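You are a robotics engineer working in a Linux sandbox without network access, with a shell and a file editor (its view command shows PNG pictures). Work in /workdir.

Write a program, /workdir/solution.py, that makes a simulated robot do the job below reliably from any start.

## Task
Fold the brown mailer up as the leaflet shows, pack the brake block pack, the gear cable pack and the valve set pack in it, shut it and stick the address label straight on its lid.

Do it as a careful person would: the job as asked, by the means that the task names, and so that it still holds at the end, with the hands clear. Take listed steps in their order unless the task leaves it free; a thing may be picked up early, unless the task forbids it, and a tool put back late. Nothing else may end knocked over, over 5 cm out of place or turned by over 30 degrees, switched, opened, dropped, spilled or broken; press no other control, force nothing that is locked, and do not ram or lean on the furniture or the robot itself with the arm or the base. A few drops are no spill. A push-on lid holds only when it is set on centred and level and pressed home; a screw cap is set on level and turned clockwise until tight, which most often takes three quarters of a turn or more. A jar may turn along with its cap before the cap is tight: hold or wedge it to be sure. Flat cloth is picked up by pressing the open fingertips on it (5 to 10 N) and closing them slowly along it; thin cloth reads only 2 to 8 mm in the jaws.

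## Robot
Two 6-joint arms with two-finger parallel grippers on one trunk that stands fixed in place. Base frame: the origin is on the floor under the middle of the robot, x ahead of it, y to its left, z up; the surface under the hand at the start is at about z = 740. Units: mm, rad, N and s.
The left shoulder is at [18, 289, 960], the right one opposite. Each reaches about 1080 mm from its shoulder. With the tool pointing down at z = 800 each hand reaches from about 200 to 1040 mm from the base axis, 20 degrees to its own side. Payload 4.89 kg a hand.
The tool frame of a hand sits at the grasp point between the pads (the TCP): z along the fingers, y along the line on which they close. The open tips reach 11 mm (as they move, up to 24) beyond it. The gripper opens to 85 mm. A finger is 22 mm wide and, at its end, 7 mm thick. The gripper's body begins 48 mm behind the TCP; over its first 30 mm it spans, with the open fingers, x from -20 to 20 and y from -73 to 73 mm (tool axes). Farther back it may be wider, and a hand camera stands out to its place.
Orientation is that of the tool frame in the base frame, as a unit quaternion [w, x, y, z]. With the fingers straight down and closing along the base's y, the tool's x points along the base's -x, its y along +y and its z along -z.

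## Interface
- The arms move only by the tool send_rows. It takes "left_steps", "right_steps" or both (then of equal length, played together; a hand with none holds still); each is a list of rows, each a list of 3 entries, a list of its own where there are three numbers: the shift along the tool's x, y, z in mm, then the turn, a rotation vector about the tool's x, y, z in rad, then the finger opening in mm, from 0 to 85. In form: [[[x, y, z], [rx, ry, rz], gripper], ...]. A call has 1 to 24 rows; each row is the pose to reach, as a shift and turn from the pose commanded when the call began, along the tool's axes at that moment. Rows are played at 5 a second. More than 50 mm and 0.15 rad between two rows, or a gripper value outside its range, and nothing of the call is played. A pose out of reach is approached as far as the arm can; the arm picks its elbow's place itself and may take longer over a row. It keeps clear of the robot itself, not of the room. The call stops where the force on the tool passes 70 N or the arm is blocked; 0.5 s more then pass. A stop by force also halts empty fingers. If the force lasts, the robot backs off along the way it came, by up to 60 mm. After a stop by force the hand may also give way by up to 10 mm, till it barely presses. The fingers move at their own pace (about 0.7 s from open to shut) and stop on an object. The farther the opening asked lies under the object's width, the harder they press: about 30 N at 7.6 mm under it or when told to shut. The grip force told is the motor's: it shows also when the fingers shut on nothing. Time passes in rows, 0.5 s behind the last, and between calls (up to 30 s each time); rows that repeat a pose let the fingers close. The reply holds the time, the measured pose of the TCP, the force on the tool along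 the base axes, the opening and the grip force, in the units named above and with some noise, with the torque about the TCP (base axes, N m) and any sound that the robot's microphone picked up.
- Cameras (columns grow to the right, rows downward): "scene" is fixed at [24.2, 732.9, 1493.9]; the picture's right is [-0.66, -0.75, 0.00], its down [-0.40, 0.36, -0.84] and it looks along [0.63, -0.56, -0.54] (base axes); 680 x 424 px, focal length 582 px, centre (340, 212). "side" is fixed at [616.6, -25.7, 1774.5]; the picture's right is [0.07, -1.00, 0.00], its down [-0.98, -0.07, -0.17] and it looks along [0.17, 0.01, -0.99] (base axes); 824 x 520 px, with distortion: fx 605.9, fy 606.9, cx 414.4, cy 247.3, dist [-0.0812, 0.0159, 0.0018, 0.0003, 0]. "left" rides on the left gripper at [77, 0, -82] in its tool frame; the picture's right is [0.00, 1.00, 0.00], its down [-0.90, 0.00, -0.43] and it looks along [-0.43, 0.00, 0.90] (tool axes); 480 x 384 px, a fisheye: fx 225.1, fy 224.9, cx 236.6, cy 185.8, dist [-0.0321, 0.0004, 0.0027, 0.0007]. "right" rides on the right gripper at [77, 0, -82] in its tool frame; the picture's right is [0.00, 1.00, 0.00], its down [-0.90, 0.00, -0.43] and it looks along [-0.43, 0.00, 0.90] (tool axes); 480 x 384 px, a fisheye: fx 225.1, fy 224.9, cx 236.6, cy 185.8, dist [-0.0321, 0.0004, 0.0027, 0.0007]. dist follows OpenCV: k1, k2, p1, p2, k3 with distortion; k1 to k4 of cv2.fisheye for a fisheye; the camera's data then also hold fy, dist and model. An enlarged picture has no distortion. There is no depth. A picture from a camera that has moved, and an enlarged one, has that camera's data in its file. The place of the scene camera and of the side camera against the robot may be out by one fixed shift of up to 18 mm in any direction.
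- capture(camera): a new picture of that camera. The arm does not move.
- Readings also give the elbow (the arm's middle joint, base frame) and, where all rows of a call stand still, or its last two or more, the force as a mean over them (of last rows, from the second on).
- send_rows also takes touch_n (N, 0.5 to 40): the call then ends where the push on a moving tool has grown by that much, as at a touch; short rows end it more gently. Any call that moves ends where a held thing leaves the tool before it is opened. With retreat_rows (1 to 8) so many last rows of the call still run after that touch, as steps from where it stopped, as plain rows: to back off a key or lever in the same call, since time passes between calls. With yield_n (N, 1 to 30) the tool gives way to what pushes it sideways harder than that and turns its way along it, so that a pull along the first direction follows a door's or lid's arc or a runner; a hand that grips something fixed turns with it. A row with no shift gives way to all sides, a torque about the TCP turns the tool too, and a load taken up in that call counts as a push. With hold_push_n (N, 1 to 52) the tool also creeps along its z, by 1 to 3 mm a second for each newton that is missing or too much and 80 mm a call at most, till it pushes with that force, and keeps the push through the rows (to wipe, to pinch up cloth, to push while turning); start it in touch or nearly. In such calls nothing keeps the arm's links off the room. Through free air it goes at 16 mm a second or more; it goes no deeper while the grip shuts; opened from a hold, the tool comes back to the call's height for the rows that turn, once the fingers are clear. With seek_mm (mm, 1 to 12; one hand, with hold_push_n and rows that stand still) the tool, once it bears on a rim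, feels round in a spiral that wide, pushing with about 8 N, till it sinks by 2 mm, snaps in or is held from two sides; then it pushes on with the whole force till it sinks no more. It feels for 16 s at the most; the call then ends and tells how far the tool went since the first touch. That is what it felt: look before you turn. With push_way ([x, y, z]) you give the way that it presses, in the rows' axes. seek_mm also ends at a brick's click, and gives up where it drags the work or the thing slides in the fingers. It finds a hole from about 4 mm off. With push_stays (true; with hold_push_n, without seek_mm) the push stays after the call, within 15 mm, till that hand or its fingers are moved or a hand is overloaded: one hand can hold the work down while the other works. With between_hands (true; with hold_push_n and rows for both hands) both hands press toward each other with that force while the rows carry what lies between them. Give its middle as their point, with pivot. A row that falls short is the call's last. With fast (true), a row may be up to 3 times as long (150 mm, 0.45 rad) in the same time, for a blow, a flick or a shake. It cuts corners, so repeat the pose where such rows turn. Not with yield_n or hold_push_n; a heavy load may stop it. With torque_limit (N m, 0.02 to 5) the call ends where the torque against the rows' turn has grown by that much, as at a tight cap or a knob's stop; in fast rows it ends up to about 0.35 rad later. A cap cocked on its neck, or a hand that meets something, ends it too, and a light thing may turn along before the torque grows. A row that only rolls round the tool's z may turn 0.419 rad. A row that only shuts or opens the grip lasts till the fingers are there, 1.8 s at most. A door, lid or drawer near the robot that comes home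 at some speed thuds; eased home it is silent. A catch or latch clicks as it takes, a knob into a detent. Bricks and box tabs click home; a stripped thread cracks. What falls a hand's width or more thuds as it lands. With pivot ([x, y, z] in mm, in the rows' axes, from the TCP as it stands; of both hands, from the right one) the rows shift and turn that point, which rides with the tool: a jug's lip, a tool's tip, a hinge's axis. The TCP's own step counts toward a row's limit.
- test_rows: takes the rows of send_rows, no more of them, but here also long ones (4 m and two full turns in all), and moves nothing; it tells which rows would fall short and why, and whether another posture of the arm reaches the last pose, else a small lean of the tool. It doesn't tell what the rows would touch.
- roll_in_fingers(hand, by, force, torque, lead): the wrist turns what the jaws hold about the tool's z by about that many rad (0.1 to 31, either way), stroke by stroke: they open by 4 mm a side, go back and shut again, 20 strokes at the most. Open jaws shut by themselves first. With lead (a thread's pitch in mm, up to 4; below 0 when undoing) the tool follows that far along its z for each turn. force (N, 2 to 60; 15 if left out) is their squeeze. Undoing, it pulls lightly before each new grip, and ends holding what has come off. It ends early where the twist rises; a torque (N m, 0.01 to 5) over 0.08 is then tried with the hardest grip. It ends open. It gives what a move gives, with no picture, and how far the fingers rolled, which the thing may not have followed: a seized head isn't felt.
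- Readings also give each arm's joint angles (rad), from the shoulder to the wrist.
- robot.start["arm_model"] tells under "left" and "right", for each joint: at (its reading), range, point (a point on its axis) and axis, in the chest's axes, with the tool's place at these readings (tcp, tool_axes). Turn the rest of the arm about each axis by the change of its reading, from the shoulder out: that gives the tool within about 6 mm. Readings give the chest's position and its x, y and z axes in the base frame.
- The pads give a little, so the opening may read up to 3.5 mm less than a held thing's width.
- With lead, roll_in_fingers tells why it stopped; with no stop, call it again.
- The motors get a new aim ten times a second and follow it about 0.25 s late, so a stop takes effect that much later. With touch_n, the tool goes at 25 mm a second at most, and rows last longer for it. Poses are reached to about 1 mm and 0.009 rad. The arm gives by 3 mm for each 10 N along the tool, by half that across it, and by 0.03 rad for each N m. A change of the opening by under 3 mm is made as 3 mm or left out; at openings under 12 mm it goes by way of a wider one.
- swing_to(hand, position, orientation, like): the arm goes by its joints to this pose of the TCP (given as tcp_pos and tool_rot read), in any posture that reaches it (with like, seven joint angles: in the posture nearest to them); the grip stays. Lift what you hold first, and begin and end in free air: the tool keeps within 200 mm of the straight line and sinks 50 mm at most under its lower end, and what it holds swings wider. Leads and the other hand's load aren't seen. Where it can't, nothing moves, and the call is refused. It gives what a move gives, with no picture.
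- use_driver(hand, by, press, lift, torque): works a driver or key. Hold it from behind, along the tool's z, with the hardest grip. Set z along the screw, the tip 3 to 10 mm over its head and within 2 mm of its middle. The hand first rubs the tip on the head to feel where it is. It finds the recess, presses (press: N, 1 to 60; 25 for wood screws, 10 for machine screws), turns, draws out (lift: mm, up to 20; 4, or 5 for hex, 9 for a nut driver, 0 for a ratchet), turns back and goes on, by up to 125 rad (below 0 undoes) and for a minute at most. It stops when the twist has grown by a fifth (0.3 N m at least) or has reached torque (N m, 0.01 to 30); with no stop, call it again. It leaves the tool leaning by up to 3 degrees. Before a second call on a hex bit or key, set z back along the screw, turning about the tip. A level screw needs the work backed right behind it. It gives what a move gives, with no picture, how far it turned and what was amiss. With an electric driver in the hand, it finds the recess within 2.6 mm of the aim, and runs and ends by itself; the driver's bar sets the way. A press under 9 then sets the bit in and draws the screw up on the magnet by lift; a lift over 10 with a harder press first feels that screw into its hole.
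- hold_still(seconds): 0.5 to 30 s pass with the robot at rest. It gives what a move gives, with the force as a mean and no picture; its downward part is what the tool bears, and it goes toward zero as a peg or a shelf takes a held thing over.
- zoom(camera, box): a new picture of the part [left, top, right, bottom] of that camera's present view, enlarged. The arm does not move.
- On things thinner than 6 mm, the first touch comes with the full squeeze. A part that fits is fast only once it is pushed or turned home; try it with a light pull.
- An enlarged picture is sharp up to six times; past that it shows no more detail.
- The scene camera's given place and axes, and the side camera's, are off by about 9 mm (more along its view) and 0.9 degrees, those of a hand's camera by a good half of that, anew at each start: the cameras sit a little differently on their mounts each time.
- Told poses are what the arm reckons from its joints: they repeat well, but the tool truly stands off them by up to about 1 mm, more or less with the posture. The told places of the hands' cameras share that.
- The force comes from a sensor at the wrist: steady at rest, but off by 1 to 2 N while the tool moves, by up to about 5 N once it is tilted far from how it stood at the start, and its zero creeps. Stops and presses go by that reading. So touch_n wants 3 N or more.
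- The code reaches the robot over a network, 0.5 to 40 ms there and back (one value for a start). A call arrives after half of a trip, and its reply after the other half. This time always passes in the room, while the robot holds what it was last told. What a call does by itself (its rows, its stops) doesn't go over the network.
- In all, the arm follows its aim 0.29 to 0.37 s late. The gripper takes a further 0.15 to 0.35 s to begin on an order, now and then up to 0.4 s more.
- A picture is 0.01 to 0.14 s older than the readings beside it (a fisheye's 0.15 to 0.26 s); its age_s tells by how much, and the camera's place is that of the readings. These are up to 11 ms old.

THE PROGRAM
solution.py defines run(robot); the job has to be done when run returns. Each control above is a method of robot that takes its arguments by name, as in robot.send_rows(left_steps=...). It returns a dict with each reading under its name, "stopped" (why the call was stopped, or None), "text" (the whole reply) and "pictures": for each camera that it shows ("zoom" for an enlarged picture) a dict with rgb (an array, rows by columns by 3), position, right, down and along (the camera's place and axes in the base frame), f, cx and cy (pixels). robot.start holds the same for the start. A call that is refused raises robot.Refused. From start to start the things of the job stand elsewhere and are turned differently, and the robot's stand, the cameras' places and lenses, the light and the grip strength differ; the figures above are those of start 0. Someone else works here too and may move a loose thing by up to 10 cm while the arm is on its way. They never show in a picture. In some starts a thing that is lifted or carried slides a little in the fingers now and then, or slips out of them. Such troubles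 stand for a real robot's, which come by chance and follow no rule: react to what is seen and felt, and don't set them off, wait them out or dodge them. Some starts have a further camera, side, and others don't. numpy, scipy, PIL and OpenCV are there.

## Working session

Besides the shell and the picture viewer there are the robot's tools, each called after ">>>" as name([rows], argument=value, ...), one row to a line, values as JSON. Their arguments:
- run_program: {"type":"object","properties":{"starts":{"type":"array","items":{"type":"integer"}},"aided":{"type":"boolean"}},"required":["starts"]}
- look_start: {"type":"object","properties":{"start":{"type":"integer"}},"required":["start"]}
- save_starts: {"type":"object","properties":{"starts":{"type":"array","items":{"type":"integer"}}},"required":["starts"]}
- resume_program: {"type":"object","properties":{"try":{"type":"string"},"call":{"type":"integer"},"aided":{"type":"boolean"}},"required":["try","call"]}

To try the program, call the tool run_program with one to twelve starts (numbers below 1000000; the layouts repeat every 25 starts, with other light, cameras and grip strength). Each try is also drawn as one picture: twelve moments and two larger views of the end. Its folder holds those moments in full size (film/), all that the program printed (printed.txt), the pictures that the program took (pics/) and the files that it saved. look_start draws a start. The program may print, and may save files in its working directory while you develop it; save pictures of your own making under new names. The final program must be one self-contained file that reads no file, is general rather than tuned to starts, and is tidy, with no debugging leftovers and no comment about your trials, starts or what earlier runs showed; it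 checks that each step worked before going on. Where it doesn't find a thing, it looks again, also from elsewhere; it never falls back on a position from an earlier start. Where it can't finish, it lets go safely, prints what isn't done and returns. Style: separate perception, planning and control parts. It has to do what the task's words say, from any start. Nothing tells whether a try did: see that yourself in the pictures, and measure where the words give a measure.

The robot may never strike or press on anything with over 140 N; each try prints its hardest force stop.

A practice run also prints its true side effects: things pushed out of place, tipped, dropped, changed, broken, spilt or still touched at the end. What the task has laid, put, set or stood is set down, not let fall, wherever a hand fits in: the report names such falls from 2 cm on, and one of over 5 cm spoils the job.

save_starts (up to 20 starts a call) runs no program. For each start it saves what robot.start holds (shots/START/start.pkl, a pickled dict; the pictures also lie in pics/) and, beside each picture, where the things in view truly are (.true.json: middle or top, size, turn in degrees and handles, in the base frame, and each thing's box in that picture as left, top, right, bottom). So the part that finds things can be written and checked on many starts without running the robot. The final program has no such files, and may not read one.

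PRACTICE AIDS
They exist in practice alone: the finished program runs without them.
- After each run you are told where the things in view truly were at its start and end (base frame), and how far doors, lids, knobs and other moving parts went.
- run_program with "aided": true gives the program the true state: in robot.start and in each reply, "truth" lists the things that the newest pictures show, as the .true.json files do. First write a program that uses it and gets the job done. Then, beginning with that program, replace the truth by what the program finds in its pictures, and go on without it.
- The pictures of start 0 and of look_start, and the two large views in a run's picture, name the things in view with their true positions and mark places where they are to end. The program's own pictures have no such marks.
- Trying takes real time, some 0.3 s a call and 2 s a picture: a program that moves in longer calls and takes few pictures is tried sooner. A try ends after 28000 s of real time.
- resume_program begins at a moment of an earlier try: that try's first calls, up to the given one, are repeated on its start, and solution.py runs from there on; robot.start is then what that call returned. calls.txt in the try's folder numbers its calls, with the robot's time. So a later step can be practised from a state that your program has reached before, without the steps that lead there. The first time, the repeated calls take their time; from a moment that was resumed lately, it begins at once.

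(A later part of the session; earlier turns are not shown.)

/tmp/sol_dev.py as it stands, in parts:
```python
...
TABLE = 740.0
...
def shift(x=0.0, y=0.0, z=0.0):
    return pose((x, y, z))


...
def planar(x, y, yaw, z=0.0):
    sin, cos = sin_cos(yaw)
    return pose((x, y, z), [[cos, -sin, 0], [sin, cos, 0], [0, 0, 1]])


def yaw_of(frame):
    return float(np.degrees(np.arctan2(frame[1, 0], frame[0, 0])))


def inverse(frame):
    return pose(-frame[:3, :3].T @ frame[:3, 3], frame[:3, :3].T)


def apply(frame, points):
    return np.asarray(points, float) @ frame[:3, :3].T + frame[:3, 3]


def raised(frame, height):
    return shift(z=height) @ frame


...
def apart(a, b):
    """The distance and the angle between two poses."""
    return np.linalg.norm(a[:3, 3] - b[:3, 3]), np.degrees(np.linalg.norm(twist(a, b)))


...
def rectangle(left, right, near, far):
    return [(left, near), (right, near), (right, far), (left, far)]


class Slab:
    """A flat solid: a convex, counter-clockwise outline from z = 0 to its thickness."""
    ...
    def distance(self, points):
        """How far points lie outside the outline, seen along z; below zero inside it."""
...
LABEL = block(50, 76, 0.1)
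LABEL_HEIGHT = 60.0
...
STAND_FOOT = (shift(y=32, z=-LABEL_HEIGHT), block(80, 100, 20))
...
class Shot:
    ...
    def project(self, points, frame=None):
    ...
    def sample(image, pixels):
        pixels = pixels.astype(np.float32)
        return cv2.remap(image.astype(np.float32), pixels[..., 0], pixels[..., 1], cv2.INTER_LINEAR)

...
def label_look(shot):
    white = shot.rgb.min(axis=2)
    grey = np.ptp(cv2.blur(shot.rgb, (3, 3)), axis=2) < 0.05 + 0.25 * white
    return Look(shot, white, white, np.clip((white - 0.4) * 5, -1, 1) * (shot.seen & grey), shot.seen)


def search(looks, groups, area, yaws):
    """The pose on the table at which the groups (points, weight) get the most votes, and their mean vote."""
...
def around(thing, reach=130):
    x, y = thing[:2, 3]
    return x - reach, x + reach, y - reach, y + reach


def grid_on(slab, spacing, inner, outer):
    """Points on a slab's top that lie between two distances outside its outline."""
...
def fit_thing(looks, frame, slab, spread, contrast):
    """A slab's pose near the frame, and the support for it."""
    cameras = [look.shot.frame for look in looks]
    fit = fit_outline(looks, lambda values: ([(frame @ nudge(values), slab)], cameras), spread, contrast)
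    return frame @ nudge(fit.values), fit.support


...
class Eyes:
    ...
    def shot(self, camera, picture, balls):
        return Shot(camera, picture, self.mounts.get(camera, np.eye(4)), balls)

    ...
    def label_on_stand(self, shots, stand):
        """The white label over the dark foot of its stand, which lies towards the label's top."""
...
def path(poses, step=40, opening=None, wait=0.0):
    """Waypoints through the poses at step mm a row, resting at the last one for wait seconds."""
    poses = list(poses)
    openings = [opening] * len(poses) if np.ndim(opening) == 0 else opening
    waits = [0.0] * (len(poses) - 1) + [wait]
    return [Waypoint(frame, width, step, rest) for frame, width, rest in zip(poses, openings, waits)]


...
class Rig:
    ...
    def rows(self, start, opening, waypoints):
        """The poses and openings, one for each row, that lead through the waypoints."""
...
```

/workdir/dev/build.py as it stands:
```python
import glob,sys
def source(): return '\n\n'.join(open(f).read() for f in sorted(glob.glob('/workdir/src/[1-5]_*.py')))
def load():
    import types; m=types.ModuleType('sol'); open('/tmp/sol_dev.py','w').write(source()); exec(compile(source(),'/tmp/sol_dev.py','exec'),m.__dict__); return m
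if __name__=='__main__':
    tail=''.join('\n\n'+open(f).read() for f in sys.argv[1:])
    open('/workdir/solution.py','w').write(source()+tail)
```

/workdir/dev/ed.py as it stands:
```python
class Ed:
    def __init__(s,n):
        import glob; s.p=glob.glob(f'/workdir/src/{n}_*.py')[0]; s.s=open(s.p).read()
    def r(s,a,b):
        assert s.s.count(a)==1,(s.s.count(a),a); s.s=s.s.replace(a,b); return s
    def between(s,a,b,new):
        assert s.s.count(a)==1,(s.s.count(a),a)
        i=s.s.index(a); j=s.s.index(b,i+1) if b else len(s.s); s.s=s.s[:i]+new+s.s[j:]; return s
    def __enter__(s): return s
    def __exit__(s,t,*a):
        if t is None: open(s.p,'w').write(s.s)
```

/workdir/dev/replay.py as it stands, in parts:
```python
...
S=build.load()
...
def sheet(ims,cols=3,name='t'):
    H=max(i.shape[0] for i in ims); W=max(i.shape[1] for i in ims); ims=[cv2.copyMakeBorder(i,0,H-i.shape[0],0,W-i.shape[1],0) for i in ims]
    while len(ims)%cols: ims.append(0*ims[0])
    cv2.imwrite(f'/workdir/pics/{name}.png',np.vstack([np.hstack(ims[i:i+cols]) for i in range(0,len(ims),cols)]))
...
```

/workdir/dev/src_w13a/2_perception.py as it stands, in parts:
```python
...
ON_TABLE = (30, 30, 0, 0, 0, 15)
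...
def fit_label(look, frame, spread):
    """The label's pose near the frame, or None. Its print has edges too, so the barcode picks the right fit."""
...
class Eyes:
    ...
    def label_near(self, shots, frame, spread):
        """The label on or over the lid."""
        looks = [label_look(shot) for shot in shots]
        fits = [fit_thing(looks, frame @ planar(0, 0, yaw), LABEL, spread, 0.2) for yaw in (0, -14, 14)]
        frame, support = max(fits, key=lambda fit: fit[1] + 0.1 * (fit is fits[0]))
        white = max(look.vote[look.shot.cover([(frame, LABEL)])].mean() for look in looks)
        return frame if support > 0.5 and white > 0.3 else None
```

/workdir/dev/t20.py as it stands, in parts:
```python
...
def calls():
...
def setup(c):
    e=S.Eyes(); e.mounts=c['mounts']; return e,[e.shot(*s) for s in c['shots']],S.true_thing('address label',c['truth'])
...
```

```bash
cd /workdir; export OMP_NUM_THREADS=1; cat > /tmp/x.py <<'E'
import sys; sys.path.insert(0,'/workdir/dev')
from t20 import *
C=[c for c in calls() if c['args']]
G=np.stack(np.meshgrid(np.arange(-40,41.),np.arange(55,-56,-1.),[0]),-1)[:,:,0]
V=[];Y=[]
for c in C:
    e,sh,T=setup(c)
    if np.linalg.norm((c['args'][0]-T@S.STAND_FOOT[0])[:2,3])>110: continue
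    got=e.label_on_stand(sh,*c['args'])
    if got is None or S.apart(got,T)[0]>5: got=T
    l=S.label_look(*sh); v=l.shot.sample(l.tone,l.shot.project(S.apply(got,G))); V.append(v/np.median(v[25:85,20:60])); Y.append(S.yaw_of(T))
V=np.array(V); print(np.percentile(Y,[0,10,50,90,100]))
M=V.mean(0); print(np.round(M[::3,::5],1))
ims=[M]+list(V[:47]); sheet([cv2.cvtColor(cv2.resize(np.clip(m*180,0,255).astype(np.uint8),None,fx=1.6,fy=1.6),cv2.COLOR_GRAY2BGR) for m in ims],12)
E
python3 /tmp/x.py
```

```text
[-129.  -120.   -90.   -64.6  -57. ]
[[1.2 1.2 1.2 1.2 1.2 1.  0.3 0.3 0.3 0.3 0.3 0.8 1.1 1.1 1.1 1.1 1.1]
 [1.2 1.2 1.2 1.2 1.1 1.  0.3 0.3 0.3 0.3 0.3 0.8 1.1 1.1 1.1 1.1 1.1]
 [1.2 1.2 1.2 1.1 1.1 0.9 0.6 0.6 0.6 0.6 0.6 0.8 1.  1.1 1.1 1.1 1.1]
 [1.2 1.1 1.1 1.1 1.1 0.9 0.7 0.7 0.8 0.8 0.8 0.8 1.  1.  1.  1.  1.1]
 [1.1 1.1 1.1 1.  1.  0.8 0.8 0.7 0.8 0.8 0.8 0.8 0.9 0.9 1.  1.  1. ]
 [1.1 1.  0.9 0.9 1.  0.9 0.9 0.9 1.  1.  1.  0.9 0.9 0.9 0.8 0.9 1. ]
 [1.  1.  0.6 0.9 1.1 1.1 1.1 1.1 1.1 1.1 1.1 1.1 1.1 0.9 0.5 0.9 1. ]
 [1.  1.  0.5 0.9 1.  0.9 1.  1.  0.9 0.9 1.  1.  1.1 0.9 0.4 0.9 0.9]
 [1.  1.  0.5 0.8 0.7 0.6 0.8 0.7 0.6 0.6 1.  0.7 1.  0.9 0.4 0.8 0.9]
 [1.  0.9 0.5 0.8 1.  0.9 0.9 1.  0.9 1.  1.1 1.  1.1 0.9 0.4 0.8 0.9]
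 [1.  0.9 0.5 0.8 1.1 1.1 1.1 1.1 1.1 1.1 1.1 1.1 1.1 0.9 0.4 0.8 0.9]
 [0.9 0.9 0.5 0.8 1.  1.  1.  1.  1.  1.1 1.1 1.1 1.1 0.9 0.4 0.8 0.8]
 [0.9 0.9 0.4 0.8 0.8 0.9 0.8 0.8 0.8 1.1 1.1 1.1 1.1 0.9 0.4 0.7 0.8]
 [0.9 0.8 0.4 0.8 1.1 1.1 1.  1.  1.  1.1 1.1 1.1 1.1 0.9 0.4 0.7 0.8]
 [0.9 0.8 0.4 0.8 0.9 0.9 0.8 0.9 0.9 1.1 1.1 1.1 1.1 0.9 0.3 0.7 0.8]
 [0.9 0.8 0.4 0.8 1.  0.9 1.  1.  1.  1.1 1.1 1.1 1.1 0.9 0.3 0.7 0.8]
 [0.9 0.8 0.4 0.8 1.  1.  1.  1.  1.  1.  1.  1.  1.1 0.9 0.3 0.7 0.8]
 [0.9 0.8 0.4 0.9 0.9 0.9 0.9 0.8 0.9 0.8 0.8 0.9 1.1 0.9 0.3 0.7 0.8]
 [0.9 0.8 0.4 0.9 1.1 1.1 1.1 1.1 1.1 1.1 1.1 1.  1.1 0.9 0.3 0.7 0.8]
 [0.9 0.8 0.4 0.9 0.9 0.9 0.9 0.8 0.8 0.9 0.8 0.9 1.1 0.9 0.3 0.7 0.8]
 [0.8 0.8 0.4 0.9 1.1 1.  1.1 1.  1.  1.  1.  1.  1.1 0.9 0.3 0.7 0.8]
 [0.8 0.8 0.4 0.9 1.1 1.1 1.1 1.1 1.1 1.1 1.1 1.1 1.1 0.9 0.3 0.7 0.8]
 [0.8 0.7 0.4 0.9 1.1 1.1 1.1 1.1 1.1 1.1 1.1 1.1 1.1 0.9 0.4 0.7 0.8]
 [0.8 0.7 0.4 0.9 1.1 0.9 1.  0.9 0.9 0.9 0.9 0.9 1.1 0.9 0.4 0.7 0.8]
 [0.8 0.7 0.4 0.9 1.1 0.5 0.8 0.7 0.6 0.7 0.6 0.7 1.1 0.9 0.4 0.7 0.8]
 [0.8 0.7 0.4 0.9 1.1 0.6 0.8 0.7 0.6 0.7 0.6 0.7 1.1 0.9 0.4 0.7 0.8]
 [0.8 0.7 0.4 0.9 1.1 0.6 0.8 0.7 0.6 0.7 0.6 0.7 1.1 0.9 0.4 0.7 0.8]
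 [0.8 0.7 0.4 0.9 1.1 0.6 0.8 0.7 0.6 0.7 0.6 0.7 1.1 0.9 0.4 0.7 0.8]
 [0.8 0.7 0.4 0.9 1.1 0.8 0.8 0.8 0.7 0.7 0.7 0.8 1.1 0.9 0.4 0.7 0.8]
 [0.8 0.7 0.4 0.9 1.1 1.1 1.1 1.1 1.1 1.1 1.1 1.1 1.1 0.9 0.4 0.7 0.8]
 [0.8 0.7 0.4 0.9 1.1 1.1 1.1 1.1 1.1 1.1 1.1 1.1 1.1 0.9 0.4 0.8 0.9]
 [0.8 0.7 0.4 0.6 0.7 0.7 0.7 0.7 0.7 0.7 0.7 0.7 0.7 0.6 0.4 0.8 0.9]
 [0.8 0.7 0.5 0.3 0.3 0.3 0.2 0.2 0.2 0.2 0.2 0.3 0.3 0.4 0.5 0.8 0.9]
 [0.8 0.7 0.6 0.4 0.3 0.3 0.3 0.3 0.3 0.3 0.3 0.3 0.3 0.4 0.7 0.8 0.9]
 [0.8 0.8 0.6 0.5 0.5 0.4 0.4 0.4 0.4 0.4 0.5 0.5 0.5 0.6 0.8 0.9 0.9]
 [0.8 0.8 0.7 0.6 0.6 0.5 0.5 0.5 0.5 0.5 0.6 0.6 0.6 0.7 0.8 0.9 1. ]
 [0.8 0.8 0.7 0.6 0.6 0.6 0.6 0.6 0.6 0.6 0.6 0.7 0.7 0.8 0.9 0.9 1. ]]
```

View /workdir/pics/t.png

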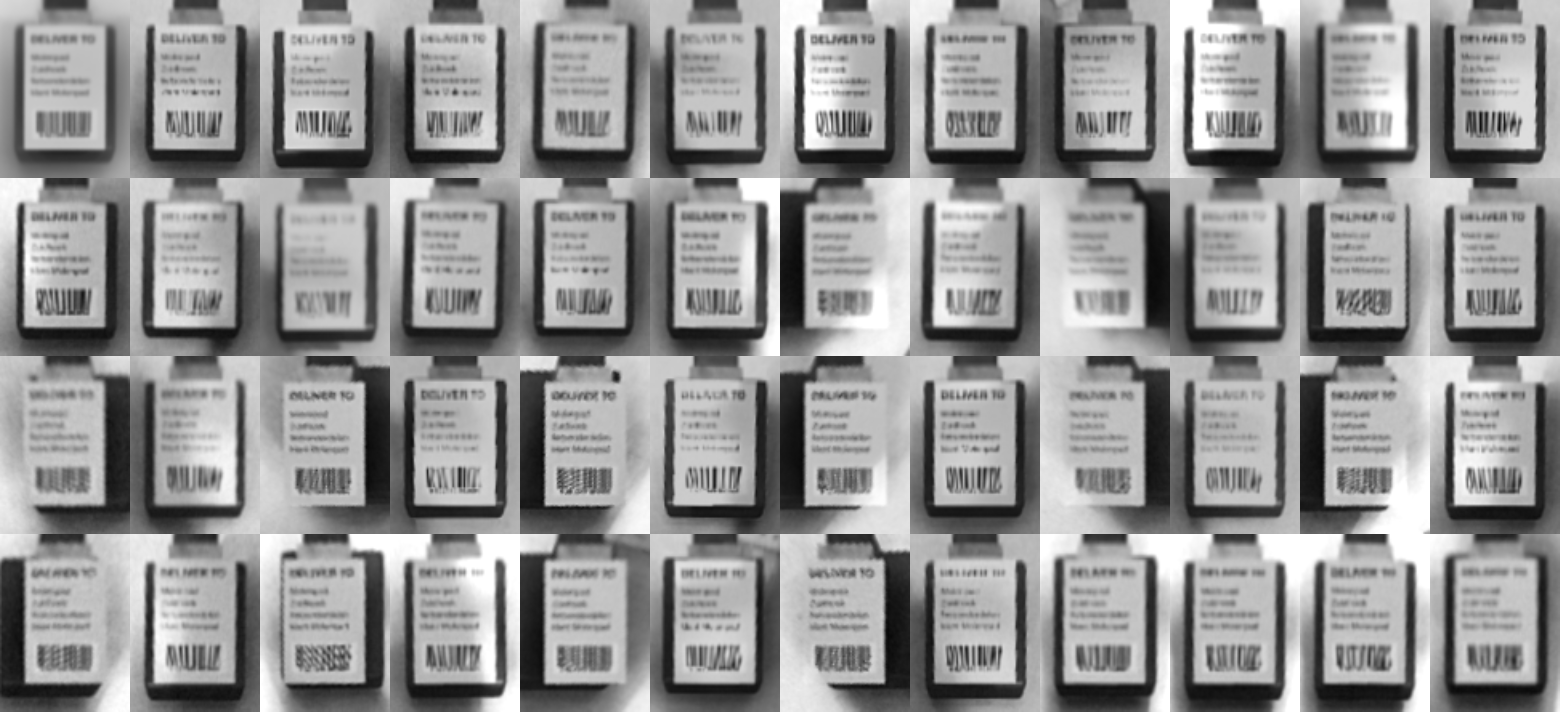

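```bash
cd /workdir; export OMP_NUM_THREADS=1; cat >> /tmp/x.py <<'E'
E
cat > /tmp/x.py <<'E'
import sys; sys.path.insert(0,'/workdir/dev')
from t20 import *
C=[c for c in calls() if c['args']]
D=[(c,)+setup(c) for c in C]
PRINT=[((-21,17,28,33),.35),((-21,2,9,22),.15),((-21,17,-4,7),.15),((-17,18,-31,-15),.45)]
def coarse(sh,stand,cell,edge,hp,step=4):
    shot=sh[0]; white=shot.rgb.min(axis=2); tone=np.log(cv2.blur(white,(3,3))+0.05)
    if hp: tone=tone-cv2.blur(tone,(hp,hp))
    def grid(w,h): return np.stack(np.meshgrid(np.arange(-w,w+.1,cell),np.arange(-h,h+.1,cell),[0]),-1)[:,:,0]
    g=grid(22+edge,36+edge); t=-sum(k*(S.Slab(S.rectangle(*r),0).distance(g)<0) for r,k in PRINT)-0.4*(S.LABEL.distance(g)>0)*(g[...,1]<30)
    t=cv2.blur(t.astype(np.float32),(2,2)); G=grid(160,160); best=(-1,None)
    for yaw in range(0,360,step):
        F=S.planar(*stand[:2,3],yaw,S.TABLE+S.LABEL_HEIGHT)
        v=shot.sample(tone,shot.project(S.apply(F,G)))
        _,top,_,(j,i)=cv2.minMaxLoc(cv2.matchTemplate(v,t,cv2.TM_CCOEFF_NORMED))
        if top>best[0]: best=(top,F@S.shift(*(G[i,j]-g[0,0])))
    return best[1],best[0]
for cell,edge,hp in [(2,0,0),(2,0,61),(2,6,0),(2,6,61),(2,0,41)]:
    errs=[];sc=[];fs=[];t0=time.time()
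    for c,e,sh,T in D:
        off=np.linalg.norm((c['args'][0]-T@S.STAND_FOOT[0])[:2,3])
        f,s=coarse(sh,c['args'][0],cell,edge,hp); d=S.inverse(T)@f
        if off>110: fs.append(s); continue
        errs.append((d[0,3],d[1,3],S.yaw_of(d))); sc.append(s)
    errs=np.abs(errs); bad=(errs[:,:2].max(1)>8)|(errs[:,2]>10)
    print(cell,edge,hp,'bad',bad.sum(),np.where(bad)[0],'max',errs[~bad].max(0),'score',np.round(np.percentile(sc,[0,5,50]),2),'false',np.round(fs,2),round((time.time()-t0)/len(D),2))
E
python3 /tmp/x.py
```

```text
2 0 0 bad 19 [ 0  2  4  5  7  8  9 12 13 17 18 19 20 26 28 34 51 54 56] max [4.52 2.98 4.  ] score [0.66 0.69 0.8 ] false [0.66 0.67 0.67 0.64] 0.24Traceback (most recent call last):
  File "/tmp/x.py", line 26, in <module>
    print(cell,edge,hp,'bad',bad.sum(),np.where(bad)[0],'max',errs[~bad].max(0),'score',np.round(np.percentile(sc,[0,5,50]),2),'false',np.round(fs,2),round((time.time()-t0)/len(D),2))
                                                              ~~~~~~~~~~~~~~^^^
    return umr_maximum(a, axis, None, out, keepdims, initial, where)
ValueError: zero-size array to reduction operation maximum which has no identity
```

```bash
cd /workdir; export OMP_NUM_THREADS=1; cat > /tmp/x.py <<'E'
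import sys; sys.path.insert(0,'/workdir/dev')
from t20 import *
C=[c for c in calls() if c['args']]
D=[(c,)+setup(c) for c in C]
PRINT=[((-21,17,28,33),.35),((-21,2,9,22),.15),((-21,17,-4,7),.15),((-17,18,-31,-15),.45)]
def coarse(sh,stand,cell,edge,mode,kk,eps,step=4):
    shot=sh[0]; white=shot.rgb.min(axis=2)
    if mode=='hat':
        closed=cv2.morphologyEx(white,cv2.MORPH_CLOSE,np.ones((kk,kk))); tone=cv2.blur(white/(closed+0.02),(3,3))
    else: tone=np.log(cv2.blur(white,(3,3))+0.05)
    def grid(w,h): return np.stack(np.meshgrid(np.arange(-w,w+.1,cell),np.arange(-h,h+.1,cell),[0]),-1)[:,:,0]
    g=grid(22+edge,36+edge); t=-sum(k*(S.Slab(S.rectangle(*r),0).distance(g)<0) for r,k in PRINT)-0.4*(S.LABEL.distance(g)>0)*(g[...,1]<30)
    t=cv2.blur(t.astype(np.float32),(2,2)); G=grid(160,160); best=(-1,None)
    noise=np.where(np.indices(G.shape[:2]).sum(0)%2,eps,-eps).astype(np.float32)
    for yaw in range(0,360,step):
        F=S.planar(*stand[:2,3],yaw,S.TABLE+S.LABEL_HEIGHT)
        v=shot.sample(tone,shot.project(S.apply(F,G)))+noise
        _,top,_,(j,i)=cv2.minMaxLoc(cv2.matchTemplate(v,t,cv2.TM_CCOEFF_NORMED))
        if top>best[0]: best=(top,F@S.shift(*(G[i,j]-g[0,0])))
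    return best[1],best[0]
for P in [(2,0,'log',0,.05),(2,6,'log',0,.05),(2,0,'hat',7,.03),(2,0,'hat',11,.03),(2,0,'hat',15,.03),(2,6,'hat',15,.03)]:
    errs=[];sc=[];fs=[];t0=time.time()
    for c,e,sh,T in D:
        off=np.linalg.norm((c['args'][0]-T@S.STAND_FOOT[0])[:2,3])
        f,s=coarse(sh,c['args'][0],*P); d=S.inverse(T)@f
        if off>110: fs.append(s); continue
        errs.append((d[0,3],d[1,3],S.yaw_of(d))); sc.append(s)
    errs=np.abs(errs); bad=(errs[:,:2].max(1)>8)|(errs[:,2]>10)
    print(P,'bad',bad.sum(),np.where(bad)[0][:8],'max',errs[~bad].max(0,initial=0),'score',np.round(np.percentile(sc,[0,5,50]),2),'false',np.round(fs,2),round((time.time()-t0)/len(D),2))
E
python3 /tmp/x.py
```

```text
(2, 0, 'log', 0, 0.05) bad 22 [0 1 2 4 5 7 8 9] max [4.52 2.98 4.  ] score [0.65 0.67 0.77] false [0.65 0.67 0.66 0.62] 0.24
(2, 6, 'log', 0, 0.05) bad 11 [17 19 29 31 41 50 51 53] max [4.19 3.96 3.  ] score [0.53 0.53 0.67] false [0.52 0.53 0.53 0.53] 0.24
(2, 0, 'hat', 7, 0.03) bad 12 [ 9 12 13 16 17 19 23 43] max [4.52 2.98 4.  ] score [0.63 0.66 0.73] false [0.67 0.65 0.7  0.64] 0.24
(2, 0, 'hat', 11, 0.03) bad 17 [ 4  9 12 13 17 18 19 23] max [4.52 2.98 4.  ] score [0.71 0.73 0.78] false [0.75 0.75 0.76 0.72] 0.24
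(2, 0, 'hat', 15, 0.03) bad 2 [13 28] max [4.52 2.98 4.  ] score [0.72 0.75 0.82] false [0.73 0.74 0.74 0.71] 0.26
(2, 6, 'hat', 15, 0.03) bad 3 [19 51 61] max [3.92 3.53 3.  ] score [0.53 0.58 0.74] false [0.51 0.52 0.52 0.52] 0.25
```

```bash
cd /workdir; export OMP_NUM_THREADS=1; python3 - <<'E'
s=open('/tmp/x.py').read()
s=s.replace("tone=cv2.blur(white/(closed+0.02),(3,3))","tone=cv2.blur(np.where(shot.seen&(closed>0.4),1-white/(closed+0.001),0),(3,3))*-1")
s=s.replace("[(2,0,'log',0,.05),(2,6,'log',0,.05),(2,0,'hat',7,.03),(2,0,'hat',11,.03),(2,0,'hat',15,.03),(2,6,'hat',15,.03)]","[(2,0,'hat',7,.03),(2,0,'hat',11,.03),(2,0,'hat',15,.03),(2,0,'hat',21,.03),(2,2,'hat',15,.03),(2,4,'hat',15,.03)]")
open('/tmp/x.py','w').write(s)
E
python3 /tmp/x.py
```

```text
(2, 0, 'hat', 7, 0.03) bad 21 [ 3  9 11 12 13 14 15 16] max [4.52 3.12 4.  ] score [0.58 0.63 0.73] false [0.47 0.46 0.5  0.49] 0.25
(2, 0, 'hat', 11, 0.03) bad 7 [12 13 16 17 19 45 65] max [4.52 2.98 4.  ] score [0.68 0.71 0.78] false [0.66 0.65 0.68 0.65] 0.25
(2, 0, 'hat', 15, 0.03) bad 3 [13 16 28] max [4.52 2.98 4.  ] score [0.73 0.75 0.83] false [0.69 0.73 0.68 0.66] 0.25
(2, 0, 'hat', 21, 0.03) bad 3 [ 4 13 28] max [4.52 2.98 4.  ] score [0.73 0.75 0.84] false [0.69 0.73 0.67 0.66] 0.25
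(2, 2, 'hat', 15, 0.03) bad 17 [ 2  3  4  7  9 12 13 18] max [3.24 2.98 3.  ] score [0.71 0.73 0.78] false [0.68 0.72 0.66 0.65] 0.25
(2, 4, 'hat', 15, 0.03) bad 49 [0 1 2 3 4 5 6 7] max [4.74 3.25 4.  ] score [0.66 0.67 0.69] false [0.62 0.66 0.61 0.6 ] 0.24
```

```bash
cd /workdir; export OMP_NUM_THREADS=1; cat > /tmp/x.py <<'E'
import sys; sys.path.insert(0,'/workdir/dev')
from t20 import *
C=[c for c in calls() if c['args']]
D=[(c,)+setup(c) for c in C]
bars = S.grid_on(S.BARCODE, 2, -np.inf, 0)
paper = np.array([(x, y, 0) for x in range(-16, 17, 4) for y in (-35, -12, -9)])
def cands(look,stand,k=8,big=31,small=5):
    rel=cv2.blur(look.tone,(small,small))/(cv2.blur(look.tone,(big,big))+0.01)-1
    look=look._replace(vote=np.clip(k*rel,-1,1)*look.shot.seen)
    lift=(0,0,S.LABEL_HEIGHT)
    groups=[(np.vstack([S.grid_on(S.LABEL,4,-6,-2),paper])+lift,1),(bars[::3]+lift,-1),(S.grid_on(S.LABEL,4,1.5,6)+lift,-1)]
    return [S.search([look],groups,S.around(stand,110),range(a,a+60,4)) for a in range(0,360,60)]
good=[];wrong=[]
for i,(c,e,sh,T) in enumerate(D):
    look=S.label_look(*sh)
    def tone(place, points): return look.shot.sample(look.tone, look.shot.project(S.apply(place, points))[None])[0]
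    off=np.linalg.norm((c['args'][0]-T@S.STAND_FOOT[0])[:2,3]); rows=[]
    for f,s in cands(look,c['args'][0]):
        g,sup=S.fit_thing([look],S.raised(f,60),S.LABEL,S.ON_TABLE,0.3); d=S.inverse(T)@g
        ok=np.hypot(*d[:2,3])<4.5 and abs(S.yaw_of(d))<3
        b=tone(g,bars); p=tone(g,paper)
        row=(s,sup,1-b.mean()/(p.mean()+.01),p.std()/p.mean(),1-b.mean()/(np.percentile(p,15)+.01),p.mean()); rows.append((ok,row,d))
        (good if ok else wrong).append(row)
    if off<110 and not any(r[0] for r in rows): print(i,'no good candidate',[np.round([*r[2][:2,3],S.yaw_of(r[2])]) for r in rows])
    elif off<110 and not max(rows,key=lambda r:r[1][0])[0]: print(i,'best by search is wrong')
good=np.array(good);wrong=np.array(wrong)
print('search support bars paperstd bars15 paper'); print(np.percentile(good,[0,5,50,95,100],axis=0)); print(np.percentile(wrong,[0,50,95,99,100],axis=0))
pickle.dump((good,wrong),open('/tmp/gw.pkl','wb'))
print(wrong[np.argsort(-wrong[:,4])[:10]]); print(good[np.argsort(good[:,4])[:5]])
E
python3 /tmp/x.py
```

```text
46 no good candidate [array([ 12., -13.,  90.]), array([ -2., -46., 177.]), array([-13., -13., -90.]), array([-13., -13., -90.]), array([ -1., -10.,   0.]), array([-58., -14.,  86.])]
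search support bars paperstd bars15 paper
[[0.45 0.65 0.2  0.01 0.14 0.68]
 [0.51 0.75 0.28 0.01 0.18 0.73]
 [0.67 0.9  0.37 0.05 0.34 0.85]
 [0.8  1.   0.42 0.13 0.4  1.04]
 [0.83 1.   0.44 0.17 0.42 1.09]]
[[ 0.38  0.   -2.07  0.01 -6.57  0.23]
 [ 0.49  0.42  0.37  0.17  0.25  0.76]
 [ 0.6   0.96  0.81  0.51  0.73  0.98]
 [ 0.63  1.    0.86  0.63  0.8   1.03]
 [ 0.64  1.    0.89  0.8   0.82  1.03]]
[[0.51 0.   0.85 0.14 0.82 0.73]
 [0.45 0.   0.85 0.19 0.81 0.62]
 [0.52 0.59 0.82 0.12 0.81 0.69]
 [0.52 0.   0.81 0.05 0.8  0.82]
 [0.47 0.   0.82 0.09 0.8  0.82]
 [0.5  0.58 0.81 0.08 0.8  0.76]
 [0.44 0.   0.84 0.23 0.78 0.66]
 [0.47 0.   0.8  0.09 0.78 0.76]
 [0.5  0.   0.79 0.14 0.78 0.74]
 [0.46 0.   0.79 0.13 0.78 0.75]]
[[0.6  1.   0.23 0.08 0.14 1.02]
 [0.51 1.   0.28 0.09 0.17 1.  ]
 [0.58 1.   0.28 0.09 0.17 1.  ]
 [0.59 0.65 0.2  0.04 0.17 1.  ]
 [0.63 0.65 0.2  0.04 0.17 1.  ]]
```

```bash
cd /workdir; export OMP_NUM_THREADS=1; cat > /tmp/x.py <<'E'
import sys; sys.path.insert(0,'/workdir/dev')
from t20 import *
C=[c for c in calls() if c['args']]
D=[(c,)+setup(c) for c in C]
PRINT=[((-21,17,28,33),.3),((-21,2,9,22),.13),((-21,17,-4,7),.13),((-17,18,-31,-15),.36)]
def coarse(sh,stand,cell,edge,kk,bl,step=4):
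    shot=sh[0]; white=shot.rgb.min(axis=2)
    closed=cv2.morphologyEx(white,cv2.MORPH_CLOSE,np.ones((kk,kk))); tone=cv2.blur(1-white/np.maximum(closed,0.55),(bl,bl))
    def grid(w,h): return np.stack(np.meshgrid(np.arange(-w,w+.1,cell),np.arange(-h,h+.1,cell),[0]),-1)[:,:,0]
    g=grid(22+edge,36+edge); t=sum(k*(S.Slab(S.rectangle(*r),0).distance(g)<0) for r,k in PRINT)
    t=cv2.blur(t.astype(np.float32),(2,2)); G=grid(160,160); res=[]
    for yaw in range(0,360,step):
        F=S.planar(*stand[:2,3],yaw,S.TABLE+S.LABEL_HEIGHT)
        v=shot.sample(tone,shot.project(S.apply(F,G)))
        low,_,(j,i),_=cv2.minMaxLoc(cv2.matchTemplate(v,t,cv2.TM_SQDIFF))
        res.append((1-low/(t**2).sum(),F@S.shift(*(G[i,j]-g[0,0]))))
    return res
for P in [(2,0,9,3),(2,0,15,3),(2,0,15,5),(2,0,21,5),(2,0,15,7)]:
    errs=[];sc=[];fs=[];t0=time.time();gap=[]
    for c,e,sh,T in D:
        off=np.linalg.norm((c['args'][0]-T@S.STAND_FOOT[0])[:2,3])
        res=coarse(sh,c['args'][0],*P); s,f=max(res,key=lambda r:r[0]); d=S.inverse(T)@f
        if off>110: fs.append(s); continue
        errs.append((d[0,3],d[1,3],S.yaw_of(d))); sc.append(s); gap.append(s-max(r[0] for r in res if S.apart(r[1],T)[1]>30))
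    errs=np.abs(errs); bad=(errs[:,:2].max(1)>8)|(errs[:,2]>10)
    print(P,'bad',bad.sum(),np.where(bad)[0][:8],'max',errs[~bad].max(0,initial=0),'score',np.round(np.percentile(sc,[0,5,50]),2),'gap',np.round(np.percentile(gap,[0,5,50]),2),'false',np.round(fs,2),round((time.time()-t0)/len(D),2))
E
python3 /tmp/x.py
```

```text
(2, 0, 9, 3) bad 1 [13] max [4.52 2.98 4.  ] score [0.61 0.65 0.75] gap [0.   0.12 0.26] false [0.5  0.55 0.58 0.55] 0.27
(2, 0, 15, 3) bad 0 [] max [4.52 2.98 4.  ] score [0.65 0.68 0.78] gap [0.04 0.14 0.25] false [0.64 0.56 0.65 0.59] 0.28
(2, 0, 15, 5) bad 0 [] max [3.27 2.98 3.  ] score [0.68 0.74 0.81] gap [0.02 0.15 0.28] false [0.64 0.58 0.66 0.59] 0.27
(2, 0, 21, 5) bad 1 [27] max [3.27 2.98 3.  ] score [0.66 0.71 0.79] gap [0.   0.12 0.25] false [0.64 0.6  0.64 0.63] 0.27
(2, 0, 15, 7) bad 1 [13] max [3.27 2.98 4.  ] score [0.67 0.71 0.77] gap [0.   0.12 0.24] false [0.64 0.6  0.66 0.59] 0.28
```

```bash
cd /workdir; export OMP_NUM_THREADS=1; grep -n "fit_label\|BARCODE\|STAND_FOOT" src/* dev/tail_shadow.py | cut -c1-150; python3 - <<'E'
import sys; sys.path.insert(0,'dev')
from ed import Ed
with Ed(1) as e:
    e.r("BARCODE = Slab(rectangle(-16, 16, -31, -16), 0)\n",
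"""# The heading, the lines of the address and the barcode, each with how dark it looks from afar.
LABEL_PRINT = ((rectangle(-21, 17, 28, 33), 0.3), (rectangle(-21, 2, 9, 22), 0.13),
               (rectangle(-21, 17, -4, 7), 0.13), (rectangle(-17, 18, -31, -15), 0.36))
""")
with Ed(2) as e:
    e.between("def fit_label(look, frame, spread):","class Eyes:",'''def match_print(look, middle, yaws):
    """The pose in the plane of middle at which the label's print suits the picture best, and how well."""
    def grid(width, height):
        return np.stack(np.meshgrid(np.arange(-width, width + 1, 2), np.arange(-height, height + 1, 2), 0), -1)[:, :, 0]

    blank = cv2.morphologyEx(look.tone, cv2.MORPH_CLOSE, np.ones((15, 15)))
    ink = cv2.blur(1 - look.tone / np.maximum(blank, 0.55), (5, 5))
    label, field = grid(22, 36), grid(160, 160)
    printed = sum(dark * (Slab(corners, 0).distance(label) < 0) for corners, dark in LABEL_PRINT)
    printed = cv2.blur(printed.astype(np.float32), (2, 2))

    def match(yaw):
        frame = middle @ planar(0, 0, yaw)
        view = look.shot.sample(ink, look.shot.project(apply(frame, field)))
        error, _, (column, row), _ = cv2.minMaxLoc(cv2.matchTemplate(view, printed, cv2.TM_SQDIFF))
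        return frame @ shift(*field[row, column] - label[0, 0]), 1 - error / (printed ** 2).sum()

    return max(map(match, yaws), key=lambda option: option[1])


''')
    e.between("    def label_on_stand(self, shots, stand):","    def label_near(",'''    def label_on_stand(self, shots, stand):
        """The label near a stand: found by its print, then fitted by its edges."""
        look, options = label_look(*shots), []
        for yaws in np.arange(0, 360, 4).reshape(3, -1):
            rough, likeness = match_print(look, shift(*stand[:2, 3], TABLE + LABEL_HEIGHT), yaws)
            frame, support = fit_thing([look], rough, LABEL, ON_TABLE, 0.3)
            if likeness > 0.6 and support > 0.5 and apart(rough, frame)[0] < 5:
                options.append((frame, likeness + 0.3 * support))
        return max(options, key=lambda option: option[1])[0] if options else None

''')
E
sed -n '/^def match_print/,/^class Eyes/p' src/2_perception.py | tail -8; python3 dev/t20.py
```

```text
src/1_geometry.py:209:BARCODE = Slab(rectangle(-16, 16, -31, -16), 0)
src/1_geometry.py:210:STAND_FOOT = (shift(y=32, z=-LABEL_HEIGHT), block(80, 100, 20))
src/2_perception.py:258:def fit_label(look, frame, spread):
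src/2_perception.py:263:    bars = grid_on(BARCODE, 2, -np.inf, 0)
src/2_perception.py:357:        dark, ring = (grid_on(STAND_FOOT[1], *rule) for rule in ((8, -np.inf, -2), (20, 25, 50)))
src/2_perception.py:364:        look, (place, foot), lift = label_look(*shots), STAND_FOOT, (0, 0, LABEL_HEIGHT)
src/2_perception.py:375:        return fit_label(look, raised(frame, LABEL_HEIGHT), ON_TABLE) if score > 0.55 else None
src/3_planning.py:659:        stand = solid_points([(label @ STAND_FOOT[0], STAND_FOOT[1])])[::3]
src/5_job.py:536:            found = self.eyes.label_on_stand(shots, before @ STAND_FOOT[0])
        view = look.shot.sample(ink, look.shot.project(apply(frame, field)))
        error, _, (column, row), _ = cv2.minMaxLoc(cv2.matchTemplate(view, printed, cv2.TM_SQDIFF))
        return frame @ shift(*field[row, column] - label[0, 0]), 1 - error / (printed ** 2).sum()

    return max(map(match, yaws), key=lambda option: option[1])


class Eyes:
9 084_start67 342 off 32 err [-2.5 -2.6 -0.2]
48 098_start110 357 off 3 err [-2.8 -1.2  0.2]
61 098_start117 358 off 2 err [-2.3 -2.4  0.3]
71 67 median [-0.93 -0.92  0.16] p90 [2.06 2.14 0.61] t 0.3270250307002538
```

```bash
cd /workdir; export OMP_NUM_THREADS=1; cat > /tmp/x.py <<'E'
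import sys; sys.path.insert(0,'/workdir/dev')
from t20 import *
C=[c for c in calls() if c['args']]
print(sorted({int(c['run'].split('start')[1])%25 for c in C}))
rng=np.random.default_rng(0)
for mode in ('blur','shade','noise'):
    n=miss=bad=0
    for c in C:
        cam,m,b=c['shots'][0]; rgb=m['rgb'].astype(np.float32)
        if mode=='blur': rgb=cv2.GaussianBlur(rgb,(0,0),1.0)
        if mode=='noise': rgb=np.clip(rgb+rng.normal(0,6,rgb.shape),0,255)
        if mode=='shade':
            k=np.ones(rgb.shape[:2],np.float32); cv2.circle(k,(int(rng.uniform(180,300)),int(rng.uniform(150,260))),int(rng.uniform(40,90)),0.7,-1); rgb=rgb*cv2.GaussianBlur(k,(0,0),8)[...,None]
        e,sh,T=setup(dict(c,shots=[(cam,dict(m,rgb=rgb),b)])); foot=T@S.STAND_FOOT[0]
        near=np.linalg.norm((c['args'][0]-foot)[:2,3])<110
        got=e.label_on_stand(sh,S.shift(*rng.uniform(-30,30,2))@c['args'][0]); n+=near
        if got is None: miss+=near
        elif S.apart(got,T)[0]>5 or S.apart(got,T)[1]>3: bad+=1; print(mode,c['run'],c['n'],np.round(S.apart(got,T)))
    print(mode,n,'miss',miss,'bad',bad)
E
python3 /tmp/x.py
```

```text
[0, 1, 2, 3, 4, 5, 6, 7, 8, 9, 10, 11, 12, 13, 14, 15, 16, 17, 18, 19, 20, 21, 22, 23, 24]
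blur 086_start71 385 [ 29. 177.]
blur 67 miss 1 bad 1
shade 67 miss 7 bad 0
noise 67 miss 9 bad 0
```

```bash
cd /workdir; export OMP_NUM_THREADS=1; python3 - <<'E'
import sys; sys.path.insert(0,'dev')
from ed import Ed
with Ed(2) as e:
    e.r("""    blank = cv2.morphologyEx(look.tone, cv2.MORPH_CLOSE, np.ones((15, 15)))
    ink = cv2.blur(1 - look.tone / np.maximum(blank, 0.55), (5, 5))""","""    blank = cv2.morphologyEx(cv2.GaussianBlur(look.tone, (3, 3), 0), cv2.MORPH_CLOSE, np.ones((15, 15)))
    ink = cv2.blur(1 - look.tone / np.maximum(blank, 0.5), (5, 5))""")
    e.r('''"""The label near a stand: found by its print, then fitted by its edges."""''','''"""The label near a stand, its free end to the robot's side: found by its print, then fitted by its edges."""''')
    e.r("np.arange(0, 360, 4).reshape(3, -1)","np.arange(-180, 0, 4).reshape(3, -1)")
E
python3 dev/t20.py; python3 /tmp/x.py
```

```text
9 084_start67 342 off 32 err [-2.5 -2.6 -0.2]
48 098_start110 357 off 3 err [-2.8 -1.2  0.2]
61 098_start117 358 off 2 err [-2.4 -2.4  0.2]
71 67 median [-0.93 -0.92  0.16] p90 [2.06 2.14 0.63] t 0.1954825226689728
[0, 1, 2, 3, 4, 5, 6, 7, 8, 9, 10, 11, 12, 13, 14, 15, 16, 17, 18, 19, 20, 21, 22, 23, 24]
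blur 67 miss 1 bad 0
shade 67 miss 1 bad 0
noise 67 miss 0 bad 0
```

```bash
cd /workdir; python3 dev/build.py; python3 dev/lint.py; wc solution.py; tail -5 solution.py; cp solution.py dev/plain_w13a.py
```

```text
unused ['run', 'numpy']
long [] lines 2183
no doc ['__init__']
  2183  12621 104644 solution.py
                job.let_go()
            except (Trouble, robot.Refused) as more:
                print(f'The hands could not be taken clear: {more}.')
            return
    print('The mailer is folded, packed, shut and labelled.')
```

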